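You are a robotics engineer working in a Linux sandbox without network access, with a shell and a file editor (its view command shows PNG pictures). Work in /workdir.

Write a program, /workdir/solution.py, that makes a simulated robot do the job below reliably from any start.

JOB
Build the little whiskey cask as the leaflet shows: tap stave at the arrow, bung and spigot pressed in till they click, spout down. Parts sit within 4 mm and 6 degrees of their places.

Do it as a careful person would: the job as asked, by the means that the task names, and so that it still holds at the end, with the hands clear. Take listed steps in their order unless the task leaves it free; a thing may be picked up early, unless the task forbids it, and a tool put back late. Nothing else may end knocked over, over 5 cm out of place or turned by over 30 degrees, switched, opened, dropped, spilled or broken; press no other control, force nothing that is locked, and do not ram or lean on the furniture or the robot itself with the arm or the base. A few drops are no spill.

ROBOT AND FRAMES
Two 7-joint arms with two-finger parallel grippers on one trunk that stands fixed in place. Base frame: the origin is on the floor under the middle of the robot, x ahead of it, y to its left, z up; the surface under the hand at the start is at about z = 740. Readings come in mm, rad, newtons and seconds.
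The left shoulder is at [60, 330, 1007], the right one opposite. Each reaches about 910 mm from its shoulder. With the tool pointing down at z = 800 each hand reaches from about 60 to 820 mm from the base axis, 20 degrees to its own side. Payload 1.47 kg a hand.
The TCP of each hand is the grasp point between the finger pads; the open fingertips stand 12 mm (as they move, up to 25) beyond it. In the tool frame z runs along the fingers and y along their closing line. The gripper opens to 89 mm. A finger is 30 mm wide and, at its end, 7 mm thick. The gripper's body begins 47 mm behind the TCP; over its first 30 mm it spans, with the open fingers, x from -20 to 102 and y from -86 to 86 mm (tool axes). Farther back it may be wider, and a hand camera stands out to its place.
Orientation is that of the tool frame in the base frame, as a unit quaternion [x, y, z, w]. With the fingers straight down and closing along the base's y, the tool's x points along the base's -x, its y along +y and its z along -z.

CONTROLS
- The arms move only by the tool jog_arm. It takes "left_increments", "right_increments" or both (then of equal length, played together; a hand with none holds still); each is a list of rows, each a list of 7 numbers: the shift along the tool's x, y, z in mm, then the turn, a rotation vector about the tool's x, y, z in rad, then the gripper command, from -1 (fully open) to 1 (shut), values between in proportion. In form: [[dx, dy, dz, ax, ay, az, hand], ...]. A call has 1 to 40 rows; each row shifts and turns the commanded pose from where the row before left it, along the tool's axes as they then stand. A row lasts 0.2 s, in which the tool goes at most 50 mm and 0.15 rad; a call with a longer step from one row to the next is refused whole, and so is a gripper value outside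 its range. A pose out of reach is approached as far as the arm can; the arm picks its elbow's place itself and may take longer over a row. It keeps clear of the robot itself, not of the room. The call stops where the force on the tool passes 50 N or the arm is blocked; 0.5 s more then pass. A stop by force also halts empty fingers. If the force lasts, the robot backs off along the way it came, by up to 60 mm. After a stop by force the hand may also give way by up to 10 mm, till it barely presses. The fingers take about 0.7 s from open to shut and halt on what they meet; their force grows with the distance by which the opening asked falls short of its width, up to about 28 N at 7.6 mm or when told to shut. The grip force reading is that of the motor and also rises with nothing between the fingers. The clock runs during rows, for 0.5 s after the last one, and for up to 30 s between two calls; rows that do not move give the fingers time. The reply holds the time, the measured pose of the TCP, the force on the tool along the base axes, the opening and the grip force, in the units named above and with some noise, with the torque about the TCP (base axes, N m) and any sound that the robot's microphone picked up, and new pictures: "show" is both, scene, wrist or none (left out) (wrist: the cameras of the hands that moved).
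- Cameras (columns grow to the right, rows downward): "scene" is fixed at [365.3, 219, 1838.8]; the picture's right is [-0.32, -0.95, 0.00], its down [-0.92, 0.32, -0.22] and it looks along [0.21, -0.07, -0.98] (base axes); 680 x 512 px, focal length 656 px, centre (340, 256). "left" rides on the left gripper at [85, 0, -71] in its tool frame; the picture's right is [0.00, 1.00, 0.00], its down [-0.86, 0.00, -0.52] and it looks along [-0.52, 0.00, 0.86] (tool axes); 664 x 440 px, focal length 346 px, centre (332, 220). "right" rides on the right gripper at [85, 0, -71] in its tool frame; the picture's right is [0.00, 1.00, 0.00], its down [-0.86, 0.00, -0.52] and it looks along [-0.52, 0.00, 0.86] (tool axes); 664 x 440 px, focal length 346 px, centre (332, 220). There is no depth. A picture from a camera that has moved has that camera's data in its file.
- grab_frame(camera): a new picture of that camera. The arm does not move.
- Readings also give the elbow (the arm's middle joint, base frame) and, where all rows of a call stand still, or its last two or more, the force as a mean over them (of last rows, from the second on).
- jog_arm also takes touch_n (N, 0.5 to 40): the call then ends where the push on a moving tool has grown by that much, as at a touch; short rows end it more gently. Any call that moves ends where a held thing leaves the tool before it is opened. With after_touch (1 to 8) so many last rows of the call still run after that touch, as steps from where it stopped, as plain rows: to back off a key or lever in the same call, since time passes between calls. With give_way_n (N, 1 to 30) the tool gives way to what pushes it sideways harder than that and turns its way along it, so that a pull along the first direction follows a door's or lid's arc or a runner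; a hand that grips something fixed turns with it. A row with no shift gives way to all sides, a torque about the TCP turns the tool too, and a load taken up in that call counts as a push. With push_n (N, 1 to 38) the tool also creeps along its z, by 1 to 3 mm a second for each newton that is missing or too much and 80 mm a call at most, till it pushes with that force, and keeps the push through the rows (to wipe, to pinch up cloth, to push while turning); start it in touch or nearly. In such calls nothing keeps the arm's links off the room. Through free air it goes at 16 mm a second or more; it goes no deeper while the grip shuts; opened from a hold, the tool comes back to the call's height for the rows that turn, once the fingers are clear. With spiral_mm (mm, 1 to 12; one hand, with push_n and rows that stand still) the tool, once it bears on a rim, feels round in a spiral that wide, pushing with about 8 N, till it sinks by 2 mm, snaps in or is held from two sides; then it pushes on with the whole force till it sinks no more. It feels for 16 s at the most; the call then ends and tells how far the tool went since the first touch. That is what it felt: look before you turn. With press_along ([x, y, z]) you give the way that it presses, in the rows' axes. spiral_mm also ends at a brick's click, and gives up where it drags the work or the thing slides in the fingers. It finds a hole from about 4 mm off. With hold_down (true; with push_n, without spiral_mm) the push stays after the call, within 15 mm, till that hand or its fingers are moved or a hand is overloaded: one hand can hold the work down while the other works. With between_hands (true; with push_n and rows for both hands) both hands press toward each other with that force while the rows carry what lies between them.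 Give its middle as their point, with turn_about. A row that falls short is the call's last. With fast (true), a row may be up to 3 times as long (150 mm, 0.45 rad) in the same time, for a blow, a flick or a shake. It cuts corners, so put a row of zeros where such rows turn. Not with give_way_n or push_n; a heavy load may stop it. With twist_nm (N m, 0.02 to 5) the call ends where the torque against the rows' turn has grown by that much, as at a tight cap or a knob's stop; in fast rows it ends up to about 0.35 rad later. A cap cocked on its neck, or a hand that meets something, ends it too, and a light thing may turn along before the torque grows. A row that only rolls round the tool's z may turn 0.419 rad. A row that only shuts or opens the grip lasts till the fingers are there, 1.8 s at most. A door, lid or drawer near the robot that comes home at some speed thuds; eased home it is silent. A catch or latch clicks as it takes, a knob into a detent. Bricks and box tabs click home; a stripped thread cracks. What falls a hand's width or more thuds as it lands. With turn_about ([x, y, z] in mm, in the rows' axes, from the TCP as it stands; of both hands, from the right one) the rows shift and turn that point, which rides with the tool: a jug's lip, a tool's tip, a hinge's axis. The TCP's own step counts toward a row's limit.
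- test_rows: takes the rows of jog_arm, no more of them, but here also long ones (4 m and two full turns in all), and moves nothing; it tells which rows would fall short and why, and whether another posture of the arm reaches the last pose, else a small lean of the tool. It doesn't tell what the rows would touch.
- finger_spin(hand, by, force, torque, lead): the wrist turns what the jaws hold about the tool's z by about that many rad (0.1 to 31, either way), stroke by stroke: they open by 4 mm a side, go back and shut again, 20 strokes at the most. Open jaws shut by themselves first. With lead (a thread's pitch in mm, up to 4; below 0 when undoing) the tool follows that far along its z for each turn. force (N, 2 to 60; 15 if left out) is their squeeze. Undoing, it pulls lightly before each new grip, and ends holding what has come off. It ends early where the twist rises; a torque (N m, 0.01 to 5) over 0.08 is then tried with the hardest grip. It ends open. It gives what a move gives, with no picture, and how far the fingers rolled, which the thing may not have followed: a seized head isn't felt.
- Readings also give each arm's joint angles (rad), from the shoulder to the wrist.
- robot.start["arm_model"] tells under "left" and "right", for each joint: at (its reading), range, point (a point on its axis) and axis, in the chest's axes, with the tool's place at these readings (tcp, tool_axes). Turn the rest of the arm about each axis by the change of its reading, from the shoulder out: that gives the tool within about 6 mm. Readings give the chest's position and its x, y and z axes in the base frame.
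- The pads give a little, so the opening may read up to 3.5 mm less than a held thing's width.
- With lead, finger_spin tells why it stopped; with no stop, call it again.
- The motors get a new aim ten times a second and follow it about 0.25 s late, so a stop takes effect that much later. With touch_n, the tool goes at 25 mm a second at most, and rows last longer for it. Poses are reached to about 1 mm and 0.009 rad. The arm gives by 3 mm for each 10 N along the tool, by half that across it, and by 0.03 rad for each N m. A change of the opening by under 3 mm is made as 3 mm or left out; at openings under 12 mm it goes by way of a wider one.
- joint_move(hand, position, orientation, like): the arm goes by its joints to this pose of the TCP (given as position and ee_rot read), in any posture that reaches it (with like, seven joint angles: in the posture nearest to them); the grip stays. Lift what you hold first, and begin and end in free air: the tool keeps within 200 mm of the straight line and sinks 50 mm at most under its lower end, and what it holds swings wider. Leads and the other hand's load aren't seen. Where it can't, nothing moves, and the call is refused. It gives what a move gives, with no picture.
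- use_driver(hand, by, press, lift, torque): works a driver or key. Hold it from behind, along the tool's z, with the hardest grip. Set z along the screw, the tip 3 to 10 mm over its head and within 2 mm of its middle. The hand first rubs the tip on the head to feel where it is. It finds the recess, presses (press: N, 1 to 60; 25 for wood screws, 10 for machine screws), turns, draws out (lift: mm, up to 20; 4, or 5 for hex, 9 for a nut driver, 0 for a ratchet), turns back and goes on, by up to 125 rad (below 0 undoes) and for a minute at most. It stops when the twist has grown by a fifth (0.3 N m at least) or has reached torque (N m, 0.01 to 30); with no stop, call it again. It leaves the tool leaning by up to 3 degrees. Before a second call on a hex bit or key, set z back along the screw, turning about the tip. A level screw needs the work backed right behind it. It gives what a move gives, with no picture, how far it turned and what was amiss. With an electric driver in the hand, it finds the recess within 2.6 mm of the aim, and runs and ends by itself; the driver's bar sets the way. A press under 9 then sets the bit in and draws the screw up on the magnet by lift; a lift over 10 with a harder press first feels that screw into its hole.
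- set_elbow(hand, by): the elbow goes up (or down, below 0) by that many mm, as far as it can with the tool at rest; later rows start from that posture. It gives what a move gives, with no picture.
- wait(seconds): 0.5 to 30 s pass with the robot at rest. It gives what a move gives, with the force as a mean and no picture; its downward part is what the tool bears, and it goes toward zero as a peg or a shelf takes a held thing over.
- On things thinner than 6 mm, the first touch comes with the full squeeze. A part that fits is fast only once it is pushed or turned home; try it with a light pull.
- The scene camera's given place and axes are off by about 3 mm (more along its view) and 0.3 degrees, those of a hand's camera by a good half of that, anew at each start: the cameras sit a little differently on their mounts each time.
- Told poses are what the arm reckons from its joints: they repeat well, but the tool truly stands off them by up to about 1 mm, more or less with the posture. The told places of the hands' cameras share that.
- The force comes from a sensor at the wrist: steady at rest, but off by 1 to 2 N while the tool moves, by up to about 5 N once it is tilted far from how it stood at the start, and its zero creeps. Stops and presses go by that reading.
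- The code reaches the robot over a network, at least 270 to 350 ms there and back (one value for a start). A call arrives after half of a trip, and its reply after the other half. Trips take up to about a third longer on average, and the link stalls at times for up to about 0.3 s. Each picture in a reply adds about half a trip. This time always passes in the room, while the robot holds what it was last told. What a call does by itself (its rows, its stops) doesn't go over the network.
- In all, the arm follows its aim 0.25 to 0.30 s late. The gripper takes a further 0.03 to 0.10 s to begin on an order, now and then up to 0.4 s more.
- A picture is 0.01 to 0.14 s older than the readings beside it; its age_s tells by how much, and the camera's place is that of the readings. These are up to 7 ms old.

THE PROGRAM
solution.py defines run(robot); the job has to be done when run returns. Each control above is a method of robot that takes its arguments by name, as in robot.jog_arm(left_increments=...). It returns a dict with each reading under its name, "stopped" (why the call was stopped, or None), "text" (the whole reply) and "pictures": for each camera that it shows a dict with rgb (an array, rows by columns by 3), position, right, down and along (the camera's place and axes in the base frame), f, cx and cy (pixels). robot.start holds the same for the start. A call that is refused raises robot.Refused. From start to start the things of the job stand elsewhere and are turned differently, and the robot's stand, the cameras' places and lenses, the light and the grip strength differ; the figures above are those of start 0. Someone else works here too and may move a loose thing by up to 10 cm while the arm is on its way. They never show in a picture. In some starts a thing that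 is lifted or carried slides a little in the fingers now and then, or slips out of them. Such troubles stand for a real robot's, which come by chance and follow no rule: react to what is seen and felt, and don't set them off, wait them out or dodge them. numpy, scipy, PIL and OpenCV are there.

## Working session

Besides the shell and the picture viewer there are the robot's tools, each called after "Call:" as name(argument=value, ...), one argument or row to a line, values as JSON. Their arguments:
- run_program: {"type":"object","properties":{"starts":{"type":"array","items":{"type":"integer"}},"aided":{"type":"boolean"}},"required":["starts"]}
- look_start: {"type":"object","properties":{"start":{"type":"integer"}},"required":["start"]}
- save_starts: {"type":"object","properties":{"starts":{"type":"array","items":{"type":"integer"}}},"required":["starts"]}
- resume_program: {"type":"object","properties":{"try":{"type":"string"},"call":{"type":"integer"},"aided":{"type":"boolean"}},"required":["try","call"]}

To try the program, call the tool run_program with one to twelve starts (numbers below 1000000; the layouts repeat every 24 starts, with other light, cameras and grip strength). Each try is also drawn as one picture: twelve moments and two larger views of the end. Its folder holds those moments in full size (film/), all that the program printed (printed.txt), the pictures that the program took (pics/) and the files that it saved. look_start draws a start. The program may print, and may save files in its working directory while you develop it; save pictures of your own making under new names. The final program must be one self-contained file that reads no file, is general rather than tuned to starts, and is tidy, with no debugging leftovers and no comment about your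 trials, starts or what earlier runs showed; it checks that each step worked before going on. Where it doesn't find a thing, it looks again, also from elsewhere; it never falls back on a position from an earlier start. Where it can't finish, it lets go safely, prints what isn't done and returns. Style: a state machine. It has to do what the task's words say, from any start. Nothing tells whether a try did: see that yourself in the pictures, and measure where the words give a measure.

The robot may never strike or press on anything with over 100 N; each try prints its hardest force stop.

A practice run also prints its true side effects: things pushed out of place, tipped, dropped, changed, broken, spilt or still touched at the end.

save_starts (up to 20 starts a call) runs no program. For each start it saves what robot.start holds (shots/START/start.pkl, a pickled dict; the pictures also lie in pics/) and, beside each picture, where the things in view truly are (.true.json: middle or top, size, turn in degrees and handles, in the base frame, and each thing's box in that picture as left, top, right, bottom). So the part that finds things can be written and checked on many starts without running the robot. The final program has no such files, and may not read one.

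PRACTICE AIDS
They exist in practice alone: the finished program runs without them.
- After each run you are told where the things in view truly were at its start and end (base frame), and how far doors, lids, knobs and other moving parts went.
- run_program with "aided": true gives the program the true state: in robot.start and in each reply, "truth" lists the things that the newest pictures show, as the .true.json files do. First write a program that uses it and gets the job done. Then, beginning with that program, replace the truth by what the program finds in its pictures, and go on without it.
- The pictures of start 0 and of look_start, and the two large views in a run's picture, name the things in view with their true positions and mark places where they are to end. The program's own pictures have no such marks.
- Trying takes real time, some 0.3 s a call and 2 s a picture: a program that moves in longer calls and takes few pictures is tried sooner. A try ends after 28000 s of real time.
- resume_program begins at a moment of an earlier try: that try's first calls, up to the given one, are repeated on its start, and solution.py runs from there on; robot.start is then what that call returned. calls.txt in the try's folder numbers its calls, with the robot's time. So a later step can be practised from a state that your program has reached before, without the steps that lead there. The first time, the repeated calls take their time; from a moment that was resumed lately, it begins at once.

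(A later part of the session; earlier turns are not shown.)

```bash
cd /workdir && cat src/40_arm.py | sed -n 60,235p; cat src/75_plan.py
```

```text
        aside = norm(way - along[..., None] * t[..., :3, 2])
        return norm(UPPER_ARM) + norm(FOREARM) - np.hypot(along, aside + WRIST[0])

    def postures(self, t):
        """The postures that put the tool at t, the handiest first, and how awkward each is."""
        roll = np.linspace(-2.95, 2.95, 150)
        hand = t[:3, :3] @ HALF_TURN @ about(2, -roll)
        reach = t[:3, 3] - self.shoulder - hand @ WRIST
        upper, fore = norm(UPPER_ARM), norm(FOREARM)
        cosine = (norm(reach) ** 2 - upper ** 2 - fore ** 2) / (2 * upper * fore)
        k = np.abs(cosine) < 1
        roll, hand, way, bend = roll[k], hand[k], unit(reach[k]), 0.3998 + np.arccos(cosine[k])
        local = unit(about(1, -bend) @ UPPER_ARM + FOREARM)
        pivot = hand[:, :, 1]
        side = way - pivot * np.sum(way * pivot, axis=1, keepdims=True)
        along = local[:, 2:] / (norm(side)[:, None] + 1e-9)
        found = []
        for branch in (1, -1):
            z = along * unit(side) + branch * np.sqrt(np.clip(1 - along ** 2, 0, 1)) * np.cross(pivot, unit(side))
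            x = (way - local[:, 2:] * z) / local[:, :1]
            lower = np.stack([x, np.cross(z, x), z], axis=-1)
            top, end = lower @ about(1, -bend), lower.transpose(0, 2, 1) @ hand
            for s in (1, -1):
                found.append(np.stack([np.arctan2(s * top[:, 1, 2], s * top[:, 0, 2]),
                                       s * np.arccos(np.clip(top[:, 2, 2], -1, 1)),
                                       np.arctan2(s * top[:, 2, 1], -s * top[:, 2, 0]), bend,
                                       np.arctan2(-end[:, 0, 1], end[:, 1, 1]),
                                       np.arctan2(-end[:, 2, 0], end[:, 2, 2]), roll], axis=1)[np.abs(along[:, 0]) < 1])
        q = np.concatenate(found) * self.signs
        q = q[(self.leeway(q) > 0.12) & (np.abs(q[:, 0]) < 2.0) & (np.abs(q[:, 2]) < 2.0)]
        cost = self.awkwardness(q)
        order = np.argsort(cost)
        return q[order], cost[order]

    def awkwardness(self, q):
        """Twisted arms, low elbows, joints near their ends and a nearly straight wrist all count."""
        elbow = self.links(q)[1]
        return (0.3 * q[..., 2] ** 2 + 0.3 * q[..., 4] ** 2 + np.clip(1200 - elbow[..., 2], 0, None) / 150
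                + 8 * np.clip(0.4 - self.leeway(q), 0, None) + 3 * np.clip(0.45 - np.abs(q[..., 5]), 0, None)
                + 0.1 * np.abs(q[..., 6]))


def fingertip(width):
    """How far the fingertips stand beyond the TCP."""
    return np.sqrt(57 ** 2 - (width / 2 - 8.3) ** 2) - 32


def both_sides(boxes):
    boxes = np.array(boxes, float)
    return np.concatenate([boxes, np.sort(boxes * np.array([1, -1, 1])[:, None], axis=2)]).transpose(0, 2, 1)


def finger_boxes(width, closed=None):
    """Low and high corners of boxes round the fingers, all the way from one opening to a smaller one."""
    closed = width if closed is None else closed
    inner, outer, tip, back = closed / 2, width / 2, fingertip(closed), fingertip(width)
    return both_sides([[(-15.6, 15.6), (inner, outer + 7), (back - 40, tip)],
                       [(-8, 8), (inner + 2, outer + 13), (back - 45, tip - 9)],
                       [(-12, 12), (inner + 1, outer + 18), (back - 57, tip - 37)]])


def body_boxes(width):
    """The same for the fingers' links, the gripper's body and the camera."""
    tip, span = fingertip(width), 51.5 + 0.39 * width
    links = both_sides([[(-16, 16), (width / 2, (span + width / 2 + 18) / 2), (-90, tip - 52)],
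                        [(-16, 16), (width / 2, span), (-95, -27 - 0.33 * width)]])
    return np.concatenate([links, np.array([[(-26, 26), (-51, 51), (-95, -47)], [(-38, 38), (-51, 51), (-155, -85)],
                                            [(-57, -30), (-18, 18), (-119, -79)], [(68, 112), (-17, 17), (-102, -62)],
                                            [(30, 85), (-10, 10), (-130, -80)]]).transpose(0, 2, 1)])


def box_quads(boxes):
    rings = np.array([block(*box.T) for box in boxes])
    ahead = np.roll(rings, -1, axis=2)
    sides = np.stack([rings[:, 0], ahead[:, 0], ahead[:, 1], rings[:, 1]], axis=2)
    return np.concatenate([sides.reshape(-1, 4, 3), rings[:, 1], rings[:, 0, ::-1]])


def box_distance(boxes, t, points, within):
    """The least distance, up to within, of points (3, n) from boxes in the frame t; below 0 inside."""
    local = t[:3, :3].T @ (points - t[:3, 3:])
    inside = (local > boxes[:, 0].min(0)[:, None] - within) & (local < boxes[:, 1].max(0)[:, None] + within)
    local = local[:, inside[0] & inside[1] & inside[2]]
    out = np.abs(local[:, None] - boxes.mean(1).T[..., None]) - (boxes[:, 1] - boxes[:, 0]).T[..., None] / 2
    most = np.maximum(np.maximum(out[0], out[1]), out[2])
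    near = most < within
    return np.min(norm(np.maximum(out[:, near], 0).T) + np.minimum(most[near], 0), initial=within)


class Room:
    """Everything that a hand, its load and its arm have to keep clear of: the bench, things, points and balls."""

    def __init__(self, things, points, balls):
        self.things, self.points, self.balls = things, points, balls
        self.tree = cKDTree(np.concatenate([points] + [thing.dots for thing in things]), balanced_tree=False)
        self.patches = {}

    def fine(self):
        return np.concatenate([self.points] + [thing.skin for thing in self.things]).T.copy()

    def patch(self, point, radius, fine=False):
        """The points (3, n) within the radius of a point, and some more."""
        centre, radius = np.round(point / 40) * 40, np.ceil(radius / 20) * 20 + 35
        key = (*centre, radius, fine)
        if key not in self.patches:
            if len(self.patches) > 300:
                self.patches.clear()
            self.patches[key] = (self.fine[:, np.square(self.fine - centre[:, None]).sum(0) < radius ** 2] if fine else
                                 self.tree.data[self.tree.query_ball_point(centre, radius)].T.copy())
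        return self.patches[key]

    def distance(self, boxes, t, within, fine=False, floor=TABLE):
        middle, half = boxes.mean(1), (boxes[:, 1] - boxes[:, 0]) / 2
        centres, radii = self.balls
        out = np.maximum(0, np.abs(apply(inv(t), centres)[:, None] - middle) - half)
        least = min(within, (norm(out).min(1) - radii).min(),
                    (apply(t, middle)[:, 2] - half @ np.abs(t[2, :3])).min() - floor)
        low, high = boxes[:, 0].min(0), boxes[:, 1].max(0)
        points = self.patch(apply(t, (low + high) / 2), norm(high - low) / 2 + within, fine)
        return min(least, box_distance(boxes, t, points, max(least, 0.0)))

    def fingers(self, t, width, closed=None, within=6.0):
        """The fingers' clearance; they may brush the bench."""
        return self.distance(finger_boxes(width, closed), t, within, fine=True, floor=TABLE - 1.5)

    def body(self, t, width, within=25.0):
        return self.distance(body_boxes(width), t, within) - 2

    def arm(self, chain, q):
        centres, radii = chain.balls(q)
        least = np.minimum(self.tree.query(centres, distance_upper_bound=130)[0], centres[..., 2] - TABLE)
        least = np.minimum(least, (norm(centres[..., None, :] - self.balls[0]) - self.balls[1]).min(-1))
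        return (least - radii).min(-1)

    def load(self, t, held, within=25.0):
        return self.distance(held.kind.box[None], t @ held.pose, within) if held else within

    def sight(self, eye, target):
        """Whether nothing stands in the line of sight, short of the target itself."""
        ray = target + unit(eye - target) * np.arange(35, norm(eye - target), 6)[:, None]
        return (self.tree.query(ray, distance_upper_bound=8)[0].min() > 7
                and (norm(ray[:, None] - self.balls[0]) > self.balls[1]).all())

    def whole(self, chain, q, width, held):
        """The clearance of arm, hand and load in a posture, up to 23 mm."""
        t = chain.tool(q)
        return min(self.arm(chain, q), self.body(t, width), self.load(t, held),
                   self.distance(finger_boxes(width), t, 25.0))

    def relief(self):
        """How high things stand over the bench, in cells of 2 mm."""
        heights = np.zeros((750, 750), np.float32)
        cells = np.clip(np.round((self.fine[:2] + [[0], [750]]) / 2).astype(int), 0, 749)
        np.maximum.at(heights, tuple(cells), self.fine[2] - TABLE)
        return cv2.morphologyEx(heights, cv2.MORPH_CLOSE, np.ones((5, 5), np.uint8))

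    def buried(self, points):
        """How far the points lie under the tops of the things there."""
        cells = np.clip(np.round((points[..., :2] + (0, 750)) / 2).astype(int), 0, 749)
        return self.relief[cells[..., 0], cells[..., 1]] + TABLE - points[..., 2]


def line(a, b, stride=45.0, swing=0.14):
    """Poses in even steps on the straight way from a to b, without a."""
    step = offset(a, b)
    count = int(np.ceil(max(norm(step[:3]) / stride, norm(step[3:]) / swing, 1e-6)))
    return [nudged(a, step * k / count) for k in range(1, count + 1)]


def backed(t, by):
    """The tool drawn back along its own axis."""
    return t @ pose(-by * Z)


# ---------------------------------------------------------------- deciding what to take, how, and where to put it

# How a thing may be set down to be taken anew: its turn about x, and what speaks against that.
# Stood aslant on its rim, a head lies down with its knob up, and a bung on its side.
STANCES = {"stave": [(0, 0), (np.pi / 2, 4), (-np.pi / 2, 4)],
           "hoop": [(0, 3)],
           "head": [(0, 3), (1.3, 7), (-1.3, 7)],
           "bung": [(np.pi / 2, 2), (-np.pi / 2, 2), (2.0, 4), (-2.0, 4)],
           "spigot": [(np.pi / 2, 7), (-np.pi / 2, 7)]}
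ANYHOW = 60.0  # the cost of a hold from which a thing can only be lowered as it hangs
SPINS = [turn(2, k * np.pi / 6) for k in range(12)]
# Where the spigot can be set with its spout in a hole: in the holder's ring, or at either end of a socket of the rack.
SEATS = {"holder": [pose((0, -28, 29.6)) @ spin @ pose(19.4 * X) for spin in SPINS],
         "rack": [pose((x, y, 29)) @ spin @ pose(30.7 * X) for x, y in SOCKETS for spin in SPINS[3::6]]}
TIPPED = pose((8.4, 0, -13)) @ turn(1, 0.96)  # from such a seat in a socket, its shank sinks in


class Planner(Bench):
    """Plans on what is known of the bench, and moves nothing."""

    @property
    def due(self):
        """The leaflet's first step that is still to do, or None."""
        return next((step for step in range(len(STEPS)) if step not in self.built), None)

    @property
    def wanted(self):
        """The loose things that would do for that step, or may do."""
        return self.all_of(STEPS[self.due]) or self.suspects

    def usual_arm(self, kind):
        return self.right if kind.family in ("hoop", "head") else self.left

    def ways_in(self, step, tool):
        """The ways into a step's place with the tool so on the part: a cost, and the part's poses from free air on."""
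        place, family = self.place(step), KINDS[STEPS[step]].family
        if family == "stave":
            # Leaning in on the way down, about its foot, it takes less of the arm's reach.
            low, foot = place @ pose((0, 7, 22)), pose(-62.5 * Z)
            return [(2 * lean, [low @ pose((0, 55 * lean, 128)) @ foot @ turn(0, lean) @ inv(foot), low, place])
                    for lean in (0, 0.14, 0.28)]
        if family == "spigot":
            return [(0, [place @ pose(start) for start in ((-45, 0, 25), (-24, 0, 0), (0, 0, 0))])]
        # The fingertips have to stay above the staves, or the head's knob.
        tips = apply(tool, grid((-15.6, 15.6), (-9, 9), [fingertip(10)]))[:, 2].min()
        floor = STAVE_TOPS - PLACES[step][2, 3] if family == "hoop" else 0
        end = shifted(place, max(0, floor + 1.5 - tips) * Z)
        return [(0, [shifted(end @ spin, 35 * Z), end @ spin]) for spin in SPINS]

    def free_spots(self, arm, thing):
        """Places on the bench near the arm that will need the thing, with their cost and the room round them."""
        points = thinned(np.concatenate([self.strays] + [other.dots for other in self.things if other is not thing]), 7)
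        usual = self.usual_arm(thing.kind)
        home = np.array([410, np.sign(usual.chain.shoulder[1]) * (270 if arm is usual else 90)])
        places = grid(np.arange(FRONTMOST, 620, 20), np.arange(-380, LEFTMOST, 20))
        gaps = np.minimum(cKDTree(points[:, :2]).query(places)[0], norm(places - self.stand[:2, 3]) - 90)
        tall = points[points[:, 2] > TABLE + 55, :2]
        wide = np.minimum(gaps, cKDTree(tall).query(places)[0] - 45) if len(tall) else gaps
        costs = norm(places - home) / 200 + 25 / np.clip(wide, 1, 90) + 1e3 * (wide < 36)
        spots = []
        for k in np.argsort(costs):
            if costs[k] < 3 and len(spots) < 6 and all(norm(places[k] - place) > 55 for place, _, _ in spots):
                spots.append((places[k], costs[k], gaps[k]))
        return spots

    def at_rest(self, kind, t):
        """How a thing comes to lie that is let go at a pose."""
        racked = "rack" in self.fixed and np.abs(apply(inv(self.fixed["rack"].pose), t[:3, 3])[:2]).max() < 110
        return Thing(kind, t @ TIPPED if kind.family == "spigot" and racked else t)

    def seats(self, spigot):
        """Some free seats from which the spigot can be taken to its place."""
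        arm, seats = self.usual_arm(spigot.kind), []
        every = [base.pose @ seat for name, base in self.fixed.items() for seat in SEATS.get(name, [])]
        for seat in sorted(every, key=lambda t: -min(arm.chain.slack(t @ turn(0, np.pi)), 120)
                           - norm((t - self.stand)[:2, 3]) / 3):
            free = all(norm(other.dots - seat[:3, 3]).min() > 45 for other in self.loose if other is not spigot)
            if free and len(seats) < 5 and sum(apart(seat, other)[1] < 0.7 for other in seats) < 2:
                room = self.room(arm, [spigot], alone=True)
                seats += [seat] * bool(self.grasp_for(arm, self.at_rest(spigot.kind, seat), room, True, [], 7))
        return seats

    def ways_down(self, arm, thing):
        """The same for setting a thing down where it can be taken anew."""
        family = thing.kind.family
        ways = [(2, [shifted(seat, 45 * Z), seat]) for seat in self.seats(thing)] if family == "spigot" else []
        for (place, cost, gap), (angle, extra) in itertools.product(self.free_spots(arm, thing), STANCES[family]):
            corners = apply(turn(0, angle), thing.kind.shape.corners)
            if gap > norm(corners[:, :2]).max() + 10 and not (angle and thing.laid):
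                goals = [pose(np.r_[place, TABLE - corners[:, 2].min()]) @ spin @ turn(0, angle) for spin in SPINS]
                ways += [(cost + extra, [shifted(goal, 45 * Z), goal]) for goal in goals]
        return ways

    def best_way(self, arm, room, tool, width, ways):
        """The cheapest of the ways that the arm can go with the tool so on its load: cost, first posture and poses."""
        best = np.inf, None, None
        for extra, poses in sorted(ways, key=lambda way: way[0]):
            tools = [t @ tool for t in poses] + [backed(poses[-1] @ tool, 50)]
            if extra + 0.3 < best[0] and tools[-1][2, 2] < -0.2 and arm.chain.slack(np.array(tools)).min() > 2:
                gap = min(room.body(t, width + 12, 14) for t in tools)
                if gap > 2 and room.fingers(tools[-2], width + 12, width, 1) > -1.5:
                    q, cost = arm.posture(room, tools[0], tools[1:], near=0.05)
                    best = min(best, (cost + extra + 4 / gap - 0.33, q, poses), key=lambda option: option[0])
        return best

    def at_hand(self, thing):
        """Whether setting the thing down anew could bring nothing."""
        arm = self.usual_arm(thing.kind)
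        upright = thing.tilt < 0.06 and abs(thing.skin[:, 2].min() - TABLE) < 3
        within_reach = norm((thing.middle - arm.chain.shoulder)[:2]) < 520
        return upright and within_reach and norm((thing.middle - self.stand[:3, 3])[:2]) > 140

    def grasp_for(self, arm, thing, room, due, down, ceiling):
        """The best grasp to put a thing in its place, if it is due, or else to set it down by one of those ways."""
        step, kind = self.due, thing.kind
        one_neighbour = kind.family == "stave" and (step - 1) % 8 in self.built and (step + 1) % 8 not in self.built
        aside = -2.0 if one_neighbour else 0.0

        def finish(grasp):
            tool, cost = squared(kind, grasp.pose), np.inf
            if grasp.final and due:
                cost = self.best_way(arm, room, tool, grasp.width, self.ways_in(step, tool))[0]
            grasp.final = cost < np.inf
            if not grasp.final and down:
                cost = min(self.best_way(arm, room, tool, grasp.width, down)[0], ANYHOW)
            return cost

        balked = 6.0 * sum(norm(thing.middle - middle) < 10 for middle in self.balks)
        grasps = [grasp for grasp in grasps_of(kind, aside) if down or grasp.final and due]
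        best = best_grasp(arm, thing, grasps, room, finish, ceiling - balked)
        if best is not None:
            best.cost += balked
        return best

    def plan_any_grasp(self, arm, thing, due, ceiling=np.inf):
        return self.plan_grasp(arm, thing, due, ceiling)

    def plan_grasp(self, arm, thing, due, ceiling=FAIR):
        down = [] if self.at_hand(thing) else self.ways_down(arm, thing)
        return self.grasp_for(arm, thing, self.room(arm, [thing], alone=True), due, down, ceiling)

    def plan_poke(self, arm, targets):
        """How best to push the shut fingertips on one of the targets (cost, point, direction).

        Gives the posture 30 mm short of it, the tool's pose at it, and the direction; or None.
        """
        room, options = self.room(arm, alone=not arm.other.busy), []
        for (extra, point, way), lean, spin, roll in itertools.product(targets, rad([0, 14, 28, 42, 56, 72, 86]),
                                                                       SPINS, SPINS[::3]):
            r = frame(way, Z + 0.01 * X) @ (spin @ turn(1, lean) @ roll)[:3, :3]
            tool = pose(point, r) @ pose(-np.sign((way @ r).round(2)) * (14.6, 6, fingertip(0)))
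            start = shifted(tool, -30 * way)
            if (lean or spin is SPINS[0] or spin is SPINS[1]) and r[2, 2] < -0.3 and arm.chain.slack(start) > 0:
                gap = min(room.body(t, 0) for t in (tool, start))
                if gap > 6 and room.fingers(shifted(tool, -7 * way), 0) > 3:
                    q, cost = arm.posture(room, start, [shifted(tool, 15 * way)], near=0.05)
                    if q is not None:
                        options.append((cost + extra + 3 * lean + 20 / gap + arm.shuns(tool), q, tool, way))
        for _, q, tool, way in sorted(options, key=lambda option: option[0])[:12]:
            if not arm.other.busy or arm.route(room, q) is not None:
                return q, tool, way
        return None

    def plan_hold(self, arm):
        """A poke that holds the cask down by its bung or head, or else stands behind it as a stop."""
        targets = [(0, apply(self.built[BUNG_STEP].pose, 15 * Z), -Z)]
        targets += [(1.5, point, -Z) for point in apply(self.place(HEAD_STEP), ring(40, 14, 8))]
        return self.plan_poke(arm, targets + [(5, apply(self.place(IRON_STEP), (-60.5, 0, 6)), self.stand[:3, 0])])

    def plan_any_slide(self, arm, thing, due, rival=None):
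        return self.plan_slide(arm, thing, due, rival, -np.inf)

    def plan_slide(self, arm, thing, due, rival=None, gain=25.0):
        """The best slide toward where the thing can be taken, unless another thing has one already."""
        def grasp_after(moved):
            kept, thing.pose = thing.pose, moved.pose
            grasp = self.plan_grasp(arm, thing, due)
            thing.pose = kept
            return grasp

        lying = abs(thing.pose[2, 2]) < 0.4 if thing.kind.family == "stave" else thing.tilt < 0.3
        if not (lying or thing.kind.size < 100) or rival is not None:
            return None
        return best_slide(arm, thing, grasps_of(thing.kind), self.room(arm, [thing], alone=True), grasp_after, gain)

    def hemmed_in(self):
        """The loose things that could no longer be taken once the cask stands."""
        cask = [Thing(KINDS[STEPS[step]], self.place(step)) for step in range(8)]
        return [thing for thing in self.loose if thing.kind.name != "tap stave" and thing.kind.family != "spigot"
                and norm((thing.middle - self.stand[:3, 3])[:2]) < 230
                and not any(best_grasp(arm, thing, grasps_of(thing.kind),
                                       self.room(arm, [thing], cask, alone=True), lambda grasp: 0, 9)
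                            for arm in (self.usual_arm(thing.kind), self.usual_arm(thing.kind).other))]

    def intruders(self):
        """The loose things that lie in the stand's ring, or lean over it."""
        def intrudes(points):
            return (norm(points[:, :2]) < np.where(points[:, 2] > 43, 75, 55)).any()

        return [thing for thing in self.loose if intrudes(apply(inv(self.stand), thing.dots))]

    def candidates(self):
        """Rounds of (planner, thing, whether it is due) to try in turn, till one of a round has a plan."""
        wanted, staves = self.wanted, self.all_of("stave")
        leaning = [stave for stave in staves if not propped_by(stave, self.fixed.values())
                   and propped_by(stave, [t for t in self.things if t is not stave])]
        leaners = {stave: [other for other in leaning if other is not stave and norm(other.middle - stave.middle) < 130
                           and not propped_by(other, [t for t in self.things if t not in (stave, other)])]
                   for stave in staves}
        free = [thing for thing in wanted if not leaners.get(thing)]
        upon = [other for thing in wanted for other in leaners.get(thing, []) if other not in wanted]
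        near = [other for other in self.loose
                if other not in wanted and any(norm(other.middle - t.middle) < 150 for t in wanted)]
        rounds = [(self.plan_grasp, self.hemmed_in() if not self.built else []),
                  (self.plan_any_grasp, self.intruders()),
                  (self.plan_grasp, free), (self.plan_grasp, upon),
                  (self.plan_grasp, [thing for thing in wanted if thing not in free]),
                  (self.plan_slide, wanted), (self.plan_grasp, near), (self.plan_any_grasp, wanted),
                  (self.plan_slide, near), (self.plan_any_grasp, near), (self.plan_any_slide, wanted)]
        return [[(planner, thing, thing.kind.name == STEPS[self.due]) for thing in things]
                for planner, things in rounds]

    def next_move(self):
        """The arm, the thing, its planner and the plan for what comes next; or None."""
        for options in self.candidates():
            for usual in (True, False):
                best = None
                for planner, thing, due in sorted(options, key=lambda option: option[1].tilt):
                    arm = self.usual_arm(thing.kind) if usual else self.usual_arm(thing.kind).other
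                    plan = functools.partial(planner, arm, thing, due)
                    action = plan(best[3].cost) if best else plan()
                    best = (arm, thing, plan, action) if action else best
                if best:
                    return best
        return None
```

```bash
cd /workdir && head -5 runs/033_start509/calls.txt | cut -c1-250; awk -F'[ :]' '{print}' runs/033_start509/calls.txt | sed -n 1020,1200p | cut -c1-150 | head -190 | awk 'NR%1==0' | tail -120 | cut -c1-110 | paste - - | head -70; cat src/50_move.py | sed -n 1,175p
```

```text
1 1.6 s joint_move
2 1.9 s grab_frame
3 4.1 s joint_move
4 4.5 s grab_frame
5 6.4 s jog_arm
1081 1910.7 s jog_arm	1082 1911.8 s jog_arm
1083 1912.9 s jog_arm	1084 1914.0 s jog_arm
1085 1915.1 s jog_arm	1086 1916.2 s jog_arm
1087 1917.3 s jog_arm	1088 1918.4 s jog_arm
1089 1919.5 s jog_arm	1090 1920.6 s jog_arm
1091 1921.7 s jog_arm	1092 1922.8 s jog_arm
1093 1923.9 s jog_arm	1094 1925.0 s jog_arm
1095 1926.1 s jog_arm	1096 1927.2 s jog_arm
1097 1928.3 s jog_arm	1098 1929.4 s jog_arm
1099 1931.0 s jog_arm	1100 1932.1 s jog_arm
1101 1934.8 s jog_arm	1102 1936.3 s jog_arm
1103 1937.8 s jog_arm	1104 1941.0 s jog_arm
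1105 1944.3 s joint_move	1106 1946.8 s jog_arm
1107 1947.2 s grab_frame	1108 1949.4 s jog_arm
1109 1949.8 s grab_frame	1110 1951.8 s joint_move
1111 1952.2 s grab_frame	1112 1954.5 s jog_arm
1113 1954.8 s grab_frame	1114 1957.1 s jog_arm
1115 1957.5 s grab_frame	1116 1960.8 s jog_arm
1117 1963.4 s jog_arm	1118 1965.2 s jog_arm
1119 1965.6 s grab_frame	1120 1967.7 s joint_move
1121 1968.1 s grab_frame	1122 1971.0 s jog_arm
1123 1971.5 s grab_frame	1124 1974.8 s jog_arm
1125 1975.2 s grab_frame	1126 1978.2 s jog_arm
1127 1978.5 s grab_frame	1128 1981.5 s jog_arm
1129 1981.9 s grab_frame	1130 1985.0 s joint_move
1131 1986.3 s joint_move	1132 1986.7 s grab_frame
1133 1989.6 s joint_move	1134 1992.0 s joint_move
1135 1995.3 s joint_move	1136 1995.6 s grab_frame
1137 1997.6 s jog_arm	1138 2001.2 s joint_move
1139 2003.6 s joint_move	1140 2005.7 s joint_move
1141 2007.2 s jog_arm	1142 2008.4 s jog_arm
1143 2011.5 s jog_arm	1144 2013.2 s jog_arm
1145 2016.8 s jog_arm	1146 2017.8 s jog_arm
1147 2020.6 s joint_move	1148 2023.3 s joint_move
1149 2026.7 s joint_move	1150 2028.2 s jog_arm
1151 2029.3 s jog_arm	1152 2030.4 s jog_arm
1153 2033.4 s jog_arm	1154 2035.3 s jog_arm
1155 2043.8 s jog_arm	1156 2045.3 s jog_arm
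1157 2046.4 s jog_arm	1158 2047.5 s jog_arm
1159 2050.3 s jog_arm	1160 2052.1 s jog_arm
1161 2053.8 s jog_arm	1162 2055.6 s jog_arm
1163 2056.7 s jog_arm	1164 2057.8 s jog_arm
1165 2058.9 s jog_arm	1166 2060.0 s jog_arm
1167 2061.2 s jog_arm	1168 2062.3 s jog_arm
1169 2063.4 s jog_arm	1170 2064.5 s jog_arm
1171 2065.7 s jog_arm	1172 2066.8 s jog_arm
1173 2067.9 s jog_arm	1174 2069.0 s jog_arm
1175 2070.2 s jog_arm	1176 2071.3 s jog_arm
1177 2072.4 s jog_arm	1178 2073.5 s jog_arm
1179 2074.6 s jog_arm	1180 2075.7 s jog_arm
1181 2076.8 s jog_arm	1182 2078.4 s jog_arm
1183 2079.5 s jog_arm	1184 2081.4 s jog_arm
1185 2082.9 s jog_arm	1186 2084.4 s jog_arm
1187 2095.0 s joint_move	1188 2096.8 s joint_move
1189 2098.1 s joint_move	1190 2099.8 s jog_arm
1191 2100.2 s grab_frame	1192 2103.4 s joint_move
1193 2103.7 s grab_frame	1194 2119.9 s joint_move
1195 2121.2 s joint_move	1196 2123.5 s joint_move
1197 2125.3 s jog_arm	1198 2125.7 s grab_frame
1199 2127.9 s jog_arm	1200 2128.3 s grab_frame
# ---------------------------------------------------------------- moving an arm

class Trouble(Exception):
    """A step didn't work out; the job goes on by looking again."""


class Arm:
    """One arm: its readings, its camera, what it holds, and its moves."""

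    def __init__(self, robot, side, reading):
        self.robot, self.side, self.reading = robot, side, reading
        self.chain = Chain(side, reading)
        self.camera = inv(self.tool) @ camera_pose(reading["pictures"][side])
        self.mount = np.eye(4)  # the camera's true pose in its told frame
        self.post = None  # the same, trued up on the stand, for as long as the arm stays still to watch
        self.aim, self.landings = self.tool, 2  # the commanded pose, and how many free moves bear it out
        self.trail = []  # the poses that lead back into free air
        self.opening = WIDE
        self.held = None  # a Thing with its pose in the tool's frame
        self.held_width = 0.0
        self.clicked = False
        self.failures = []  # tool poses at which taking hold went wrong
        self.refusals = []  # postures to which the joints wouldn't go
        self.stuck = False  # whether the last move was refused
        self.other = None

    @property
    def tool(self):
        return pose(self.reading[self.side + "_position"],
                    Rotation.from_quat(self.reading[self.side + "_ee_rot"]).as_matrix())

    @property
    def q(self):
        return np.array(self.reading[self.side + "_joint angles"], float)

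    @property
    def width(self):
        return float(np.clip(self.reading[self.side + "_width"], 0, WIDE))

    @property
    def force(self):
        return np.array(self.reading[self.side + "_force"], float)

    @property
    def holds(self):
        return self.held is not None and self.width > 0.45 * self.held_width - 1

    @property
    def busy(self):
        """Whether the hand holds something or is down among the things, so that it can't make way."""
        return bool(self.held or self.trail)

    @property
    def load(self):
        """What it holds, in the base frame."""
        return Thing(self.held.kind, self.tool @ self.held.pose, self.held.score)

    def boxes(self):
        return np.concatenate([finger_boxes(self.width), body_boxes(self.width)])

    def shuns(self, t):
        """What it costs to try again much as before."""
        return 3.0 * sum(np.dot(apart(t, failed), (1, 60)) < 25 for failed in self.failures)

    def barred(self, postures):
        """Which of the postures are much like one that was refused."""
        return (np.abs(postures[:, None] - np.reshape(self.refusals, (-1, 7))).max(-1) < 0.25).any(-1)

    def crowded(self, postures):
        """Whether the other arm is in the way of the postures."""
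        mine, radii = self.chain.balls(np.array(postures), True)
        theirs, more = self.other.chain.balls(self.other.q, True)
        return (norm(mine[..., None, :] - theirs) - radii[:, None] - more).min() < 15

    def call(self, control, **arguments):
        try:
            reply = getattr(self.robot, control)(**arguments)
        except self.robot.Refused as refusal:
            raise Trouble(f"{control} was refused: {refusal}")
        self.reading.update({name: value for name, value in reply.items() if name != "pictures"})
        if any(sound in str(reply.get("heard")) for sound in ("click", "snap")):
            self.clicked = self.other.clicked = True
        self.post = None
        return reply

    def check_hold(self):
        if self.held is not None and not self.holds:
            raise Trouble(f"the {self.held.kind.name} slipped out of the {self.side} hand")

    def snap(self):
        """A new view from the hand's camera, with both hands and the other arm screened off."""
        picture = self.robot.grab_frame(camera=self.side)["pictures"][self.side]
        tool = camera_pose(picture) @ inv(self.camera)
        self.reading[self.side + "_position"] = tool[:3, 3]
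        self.reading[self.side + "_ee_rot"] = Rotation.from_matrix(tool[:3, :3]).as_quat()
        centres, radii = self.other.chain.balls(self.other.q)
        cubes = centres[:, None] + 0.8 * radii[:, None, None] * np.array([[-1], [1]])
        screens = [apply(self.tool, box_quads(self.boxes()[:11])), box_quads(cubes),
                   apply(self.other.tool, box_quads(self.other.boxes()))]
        return View(picture, self.mount if self.post is None else self.post, screens)

    def jog(self, poses, **options):
        """Plays the poses as rows; gives the reason of a stop, or None."""
        grip = float(np.clip(1 - 2 * self.opening / WIDE, -1, 1))
        for first in range(0, len(poses), 40):
            some = poses[first:first + 40]
            steps = [inv(a) @ b for a, b in zip([self.aim] + some, some)]
            rows = [[*step[:3, 3].tolist(), *Rotation.from_matrix(step[:3, :3]).as_rotvec().tolist(), grip]
                    for step in steps]
            stopped = self.call("jog_arm", **{self.side + "_increments": rows}, **options)["stopped"]
            # Each move lands a little off at random, so the aim is reckoned, and only eased toward the reading.
            astray = stopped or "push_n" in options or apart(self.tool, some[-1])[0] > 3
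            self.landings = 0 if astray else self.landings + 1
            self.aim = nudged(some[-1], offset(some[-1], self.tool) * max(0.3, 1 / (self.landings + 1)))
            self.check_hold()
            if stopped:
                return stopped
        return None

    def move(self, goal, stride=40.0, exact=False):
        """Straight to the goal through free air."""
        self.trail.append(self.tool)
        stopped = self.jog(line(self.aim, goal, stride))
        for _ in range(2 * exact):
            if not stopped and 0.9 < np.dot(apart(self.tool, goal), (1, 100)) < 15:
                stopped = self.jog([goal])
        if stopped or np.dot(apart(self.tool, goal), (1, 100)) > 15:
            self.aim = self.tool
            raise Trouble(f"the {self.side} hand didn't get there: {stopped or 'out of reach'}")

    def feel(self, goal, touch=5.0, stride=3.0):
        """Slowly toward the goal till something pushes back; gives how much of the way is left."""
        start = self.tool
        self.trail.append(start)
        self.jog(line(self.aim, goal, stride, 0.03), touch_n=touch)
        return float((goal - self.tool)[:3, 3] @ unit((goal - start)[:3, 3]))

    def press(self, way, force, poses=None, **options):
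        """Plays the poses, or stands still, while pushing along a direction with so many newtons."""
        self.jog(poses or [self.aim] * 4, push_n=force, press_along=(way @ self.aim[:3, :3]).tolist(), **options)

    def shove(self, way, most):
        """Pushes ever harder along a direction, by so many mm at the most, and gives way to what pushes it aside."""
        start, rest = self.tool, self.force
        self.trail.append(start)
        for _ in range(32):
            felt = self.force - rest
            if self.clicked or -felt @ way > 42 or (self.tool - start)[:3, 3] @ way > most:
                break
            if self.jog([shifted(self.aim, 2 * way + np.clip(0.3 * (felt - way * (felt @ way)), -1.5, 1.5))]):
                break
        for _ in range(8):
            if norm(self.force - rest) > 3.5:
                self.jog([shifted(self.aim, 0.35 * (self.force - rest))])
        self.aim = self.tool

    def grip(self, opening):
        self.opening = float(np.clip(opening, 0, WIDE))
        self.jog([self.aim])

    def retreat(self):
        """Back the way it came, into free air."""
        way, self.trail = [self.aim] + self.trail[::-1], []
        stopped = self.jog([t for a, b in zip(way, way[1:]) for t in line(a, b, 12)])
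        # The arm's give under a push may have taken up some of the way.
        if len(way) > 1 and not stopped and apart(self.tool, way[-1])[0] > 4:
            self.jog(line(self.aim, way[-1], 12))

    def glides(self, room, goal):
        """The posture in which a straight move to the goal ends, if that move is clear."""
        q, path = self.q, [self.q]
        for t in line(self.tool, goal, 20, 0.1):
            q = self.chain.follow(q, t)
            if q is None or np.abs(q - path[-1]).max() > 0.25:
                return None
```

View /workdir/runs/033_start504/film.png

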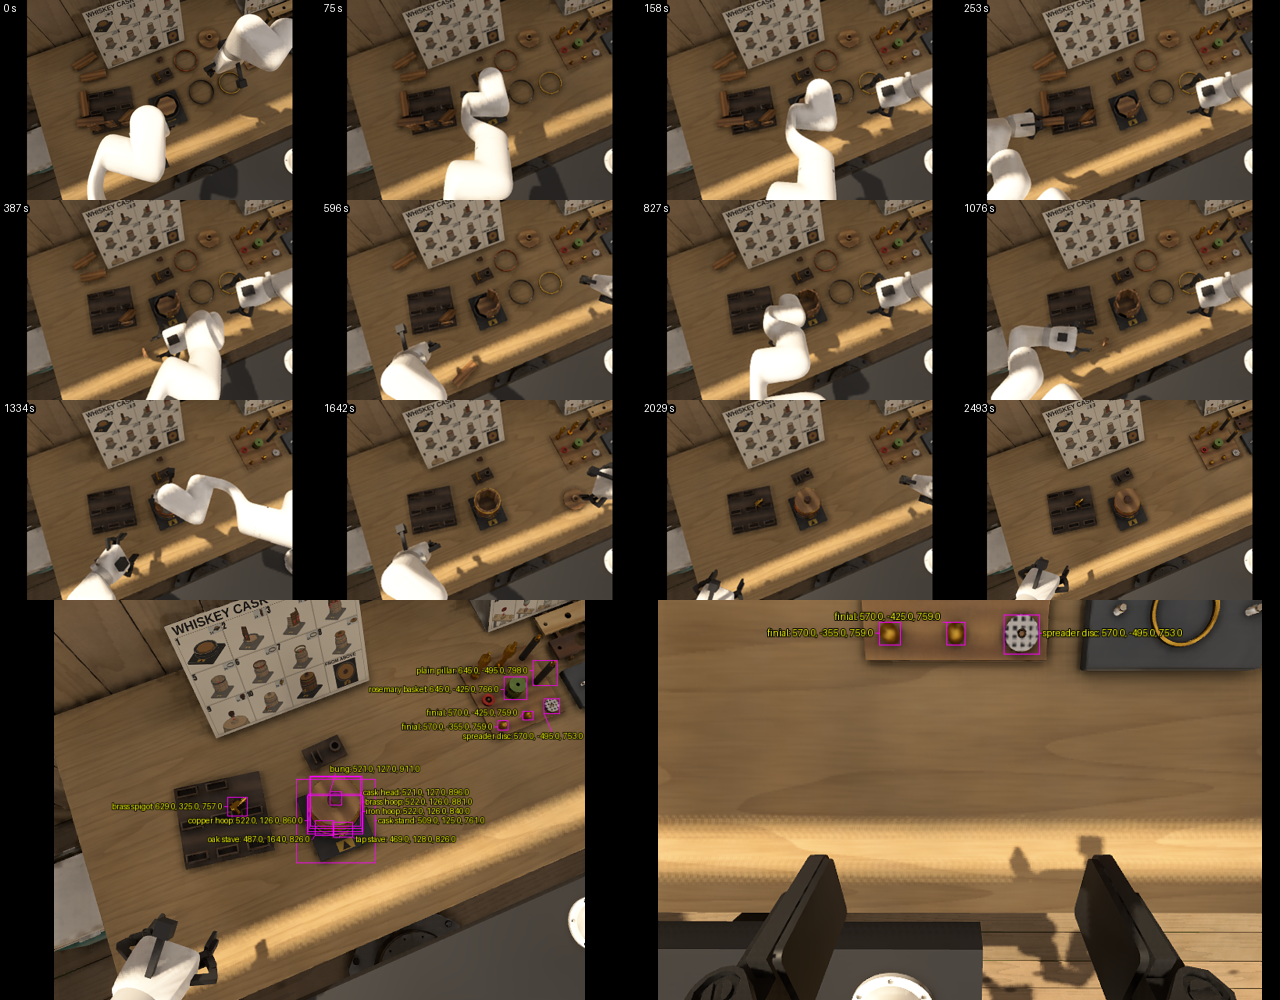

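```bash
cd /workdir && ls runs/033_start504/pics | wc -l; ls runs/033_start504/pics | tail -6; cat tmp/pv.py; cat tmp/st.py; cat dev/debug.py
```

```text
936
983_right.json
983_right.png
997_right.json
997_right.png
999_right.json
999_right.png
"""views from the pics folder of a plain run"""
from st import *
import json
from PIL import Image
def pics(run):
    return sorted((int(os.path.basename(f).split('_')[0]),f) for f in glob.glob('/workdir/runs/%s/pics/*.json'%run) if 'scene' not in f)
def pview(f):
    c=json.load(open(f));c['rgb']=np.array(Image.open(f[:-4]+'png').convert('RGB'))
    tool=camera_pose(c)@inv(CAMERA)
    v=View(c,SAME,[apply(tool,box_quads(np.concatenate([finger_boxes(WIDE),body_boxes(WIDE)])[:11]))]);v.rgb=c['rgb'];v.name=os.path.basename(f);return v
"""load a dumped state into a dry job"""
from dry import *
def state(run,n):
    r=Fake();j=Job(r);r.job=j;r.state=None
    st,_,d,arms,fixed,loose,built=pickle.load(open('/workdir/runs/%s/state%04d.pkl'%(run,n),'rb'));un=lambda p:Thing(KINDS[p[0]],p[1],p[2])
    j.left.reading.update(d.pop("reading")); j.hand=getattr(j,d.pop("hand")); j.action=Grasp(SAME,0,0,d.pop("final"))
    j.__dict__.update(d); j.home=d.get("home",{12:d.get("bung_home",12 in built),13:13 in built}); j.fixed={p[0]:un(p) for p in fixed}; j.loose=[un(p) for p in loose]; j.built={k:un(p) for k,p in built.items()}
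    j.set_bounds()
    for a in (j.left,j.right):
        a.camera,a.mount,a.post,a.aim,a.opening,held,a.held_width=arms[a.side][:7]; a.held=held and un(held)
    return j,st
def view(run,n):
    d=pickle.load(open('/workdir/runs/%s/v%03d.pkl'%(run,n),'rb'));t=d['told'];rgb=cv2.imdecode(d['png'],1)
    c=d.get('lens') or LENS(run,d['side'])
    v=View(dict(position=t[:3,3],along=t[:3,2],right=t[:3,0],rgb=rgb,f=c[0],cx=c[1],cy=c[2]),inv(t)@d['pose'],[d['screens']]);v.rgb=rgb;v.d=d
    return v
def LENS(run,side):
    import json
    for f in sorted(glob.glob('/workdir/runs/%s/pics/*%s*.json'%(run,side))):
        c=json.load(open(f));return c['f'],c['cx'],c['cy']
def views(run,a,b):
    ns=sorted(int(os.path.basename(f)[1:-4]) for f in glob.glob('/workdir/runs/%s/v*.pkl'%run));return [view(run,n) for n in ns if a<=n<=b]
def states(run): return sorted(int(os.path.basename(f)[5:-4]) for f in glob.glob('/workdir/runs/%s/state*.pkl'%run))
# ---- development hooks (not part of the final program)
import os, pickle, sys, time, traceback
np.set_printoptions(precision=2, suppress=True, linewidth=200)
LOG = open("log.txt", "w", buffering=1)
DBG = dict(calls=0, n=0, job=None, t0=time.time())
CONF = eval(open("/workdir/dev/conf.txt").read())
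import builtins; _print = builtins.print
def log(*a): _print("[%d]" % DBG["calls"], *a, file=LOG)
def deg(step): return (np.array(step) * [1, 1, 1, 57.3, 57.3, 57.3]).round(1)
def overlay(tag, views, things):
    ims = []
    for v in views[-4:]:
        im = cv2.resize((255 * (v.rgb[..., ::-1] / 255.) ** .7).astype(np.uint8), None, fx=2, fy=2, interpolation=cv2.INTER_CUBIC)
        for n, th in enumerate(things):
            k, w = v.shown_edges(th.kind.shape, th.pose)
            for p in (v.project(apply(th.pose, th.kind.shape.points[k])) + .5) * 2 - .5:
                cv2.circle(im, tuple(np.round(p).astype(int).tolist()), 1, [(0, 255, 0), (255, 0, 255), (255, 255, 0)][n % 3], -1)
        u = np.clip(v.project(things[0].middle) * 2 - 280, 0, v.size * 2 - 560).astype(int)
        ims.append(im[u[1]:u[1] + 560, u[0]:u[0] + 560])
    name = "d%03d_%s.jpg" % (DBG["calls"], tag.replace(" ", "_"))
    cv2.imwrite(name, np.hstack(ims))
def wrap(cls, name):
    def deco(f):
        old = getattr(cls, name)
        setattr(cls, name, lambda self, *a, **k: f(old, self, *a, **k))
    return deco
@wrap(View, "__init__")
def _(old, self, picture, *a, **k):
    old(self, picture, *a, **k); self.rgb = picture["rgb"]
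@wrap(Arm, "snap")
def _(old, self):
    DBG["calls"] += 1; v = old(self); v.call = DBG["calls"]
    pickle.dump(dict(lens=(v.f, *(v.centre + 0.5)), told=v.told, pose=v.pose, tool=self.tool, width=self.width, screens=v.screens, side=self.side,
                     held=self.held and (self.held.kind.name, self.held.pose), png=cv2.imencode(".png", v.rgb)[1]), open("v%03d.pkl" % DBG["calls"], "wb"))
    return v
def terr(thing):
    T = [t for t in DBG.get("truth", []) if thing.kind.family in t["name"].split()]
    if not T: return ""
    t = min(T, key=lambda t: norm(thing.middle - t["centre"]))
    return "ERR %s" % (thing.middle - t["centre"]).round(1)
class Spy:
    def __init__(self, robot): self.r = robot
    def __getattr__(self, n): return getattr(self.r, n)
    def grab_frame(self, **k):
        r = self.r.grab_frame(**k)
        if "truth" in r: DBG["truth"] = r["truth"] + [t for t in DBG.get("new", []) if not any(u["name"] == t["name"] and norm(np.subtract(u["centre"], t["centre"])) < 15 for u in r["truth"])]; DBG["new"] = r["truth"]
        return r
@wrap(Arm, "call")
def _(old, self, control, **k):
    r = old(self, control, **k)
    DBG["calls"] += 1
    extra = ["%s=%s" % (k, r[k]) for k in r if k.startswith(("heard", "the ", "stops so"))]
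    log("  ", self.side[0], control[:4], len(k.get(self.side + "_increments", [])), "T" if "touch_n" in k else "", self.tool[:3, 3].round(1), "w", self.width, "F", self.force, "t", r["t"],
        *(["STOP", "touch" if "as much as was asked" in r["stopped"] else r["stopped"].split("): ")[-1][:60]] if r["stopped"] else []), *extra)
    return r
@wrap(Arm, "feel")
def _(old, self, *a, **k):
    left = old(self, *a, **k); log("feel left %.1f" % left); return left
@wrap(Bench, "refit")
def _(old, self, thing, views, *a, **k):
    before = thing.pose; ok = old(self, thing, views, *a, **k)
    log("refit", thing.kind.name, ok, "%.2f" % thing.score, thing.middle.round(1), "tilt %.1f" % np.degrees(thing.tilt), deg(offset(before, thing.pose)), terr(thing))
    if len(views) < 5: overlay("refit", views, [thing])
    return ok
@wrap(Bench, "check_load")
def _(old, self, arm, views):
    before = arm.held.pose
    try: old(self, arm, views)
    finally:
        log("load %.2f" % arm.held.score, deg(offset(before, arm.held.pose)), terr(arm.load)); overlay("load", views, [arm.load])
@wrap(Bench, "set_up_camera")
def _(old, self, arm, views):
    t = old(self, arm, views); log("camera", arm.side, deg(offset(SAME, arm.mount) * [1, 1, 1, 10, 10, 10]), "told", deg(offset(CAMERA, arm.camera)), "stand", t[:3, 3], np.degrees(bearing(t[:3, 0]))); return t
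@wrap(Bench, "find_loose")
def _(old, self, views):
    m = old(self, views); log("missing", m, "strays", len(self.strays))
    for t in self.things: log("  ", t.kind.name, "%.2f" % t.score, t.middle.round(), "tilt %.0f" % np.degrees(t.tilt))
    return m
@wrap(Bench, "recheck")
def _(old, self, thing, views, *a):
    before = thing.pose; ok = old(self, thing, views, *a)
    if not ok or np.dot(apart(before, thing.pose), (1, 60)) > 1.5:
        log("recheck", thing.kind.name, ok, thing.middle.round(), deg(offset(before, thing.pose)))
        if not ok: overlay("recheck", views, [thing])
    return ok
@wrap(Bench, "move_stand")
def _(old, self, t):
    log("stand moved", deg(offset(self.stand, t))); old(self, t)
@wrap(Job, "sighted")
def _(old, self, shape, t, views, *a, **k):
    m = old(self, shape, t, views, *a, **k); log("sighted", m is not SAME, deg(offset(t, m @ t))); return m
@wrap(Job, "confirm")
def _(old, self, step, thing, *a, **k):
    ok = False
    try: r = old(self, step, thing, *a, **k); ok = True; return r
    finally: log("CONFIRM", step, "ok" if ok else "BAD", terr(Thing(thing.kind, self.place(step))), "stand", terr(self.fixed["stand"]))
def describe(job):
    a, th = job.action, job.thing
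    s = "%s %s %s tilt %.0f cost %.1f " % (job.hand.side, th.kind.name, th.middle.round(), np.degrees(th.tilt), a.cost)
    if isinstance(a, Grasp): return s + "final %d width %.1f open %.1f at %s way %s down %.0f" % (a.final, a.width, a.opening, a.pose[:3, 3].round(1), a.pose[:3, 2], np.degrees(np.arccos(-a.poses[0][2, 2])))
    return s + "SLIDE %s %s" % ("push" if a.pushed else "drag", deg(offset(th.pose, a.goal)))
@wrap(Job, "take")
def _(old, self): log("TAKE", describe(self)); return old(self)
@wrap(Job, "slide")
def _(old, self): log("TAKE", describe(self)); return old(self)
@wrap(Job, "hold_cask")
def _(old, self, arm):
    if CONF.get("poke") and arm.other.held: return False
    ok = old(self, arm); log("hold", arm.side, ok); return ok
@wrap(Job, "poke")
def _(old, self, arm, q, tool, way):
    log("poke", arm.side, tool[:3, 3].round(), "along", tool[:3, 2], "way", way); return old(self, arm, q, tool, way)
@wrap(Job, "seek")
def _(old, self, thing, views):
    log("PRINT seek", thing.kind.name); return old(self, thing, views)
def print(*a): log("PRINT", *a); _print(*a)
KEEP = ("bounds", "side", "strays", "surveys", "calibrated", "moves", "troubles", "home")
def dump(job, state):
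    pack = lambda t: (t.kind.name, t.pose, t.score)
    d = {k: getattr(job, k) for k in KEEP}; d["bounds"] = None; d["hand"] = job.hand.side; d["final"] = getattr(job.action, "final", None); d["reading"] = {k: v for k, v in job.left.reading.items() if k not in ("pictures", "truth", "heard")}
    arms = {a.side: (a.camera, a.mount, a.post, a.aim, a.opening, a.held and pack(a.held), a.held_width) for a in (job.left, job.right)}
    pickle.dump((state, DBG["calls"], d, arms, [pack(t) for t in job.fixed.values()], [pack(t) for t in job.loose], {k: pack(t) for k, t in job.built.items()}), open("state%04d.pkl" % DBG["calls"], "wb"))
def restore(job, name):
    state, DBG["calls"], d, arms, fixed, loose, built = pickle.load(open(name, "rb"))
    un = lambda p: Thing(KINDS[p[0]], p[1], p[2])
    job.left.reading.update(d.pop("reading")); job.hand = getattr(job, d.pop("hand")); job.action = Grasp(SAME, 0, 0, d.pop("final"))
    if "home" not in d: d["home"] = {12: d.pop("bung_home"), 13: 13 in built}
    job.__dict__.update(d); job.fixed = {p[0]: un(p) for p in fixed}; job.loose = [un(p) for p in loose]; job.built = {k: un(p) for k, p in built.items()}
    job.set_bounds()
    for a in (job.left, job.right):
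        a.camera, a.mount, a.post, a.aim, a.opening, held, a.held_width = arms[a.side]; a.held = held and un(held)
    return state
def run(robot):
    start = robot.start
    if start["t"] < 0.1: CONF["resume"] = None
    if isinstance(CONF.get("resume"), list):
        files = ["/workdir/runs/%s/state%04d.pkl" % r for r in CONF["resume"]]
        CONF["resume"] = min(files, key=lambda f: abs(pickle.load(open(f, "rb"))[2]["reading"]["t"] - start["t"]))
        log("RESUME", CONF["resume"], start["t"])
    real = dict(start)
    if CONF.get("resume"):
        robot.start = start = {**pickle.load(open(CONF["resume"], "rb"))[2]["reading"], "pictures": {s: dict(position=np.zeros(3), along=Z, right=X) for s in ("left", "right")}}
    job, state = Job(Spy(robot)), "survey"
    if CONF.get("resume"): state = restore(job, CONF["resume"]); state = CONF.get("state", state)
    steps = 0
    try:
        if CONF.get("exp"):
            exec(open("/workdir/dev/exp.py").read(), globals()); state = exp(job, robot, real, state) or "done"
        while state != "done" and steps < CONF.get("steps", 9999) and state != CONF.get("until") and len(job.built) < CONF.get("built", 99) and job.troubles < CONF.get("troubles", 99):
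            if state not in ("approach", "take", "slide") and job.calibrated: dump(job, state)
            log("STATE", state, "built", len(job.built), "real %.0f" % (time.time() - DBG["t0"]))
            state = job.step(state); steps += 1
        dump(job, state)
    except Exception:
        log(traceback.format_exc()); _print(traceback.format_exc()[-500:])
    log("END", state, "built", len(job.built), "real %.0f" % (time.time() - DBG["t0"]))
    _print("END", state, "built", len(job.built), "calls", DBG["calls"])
```

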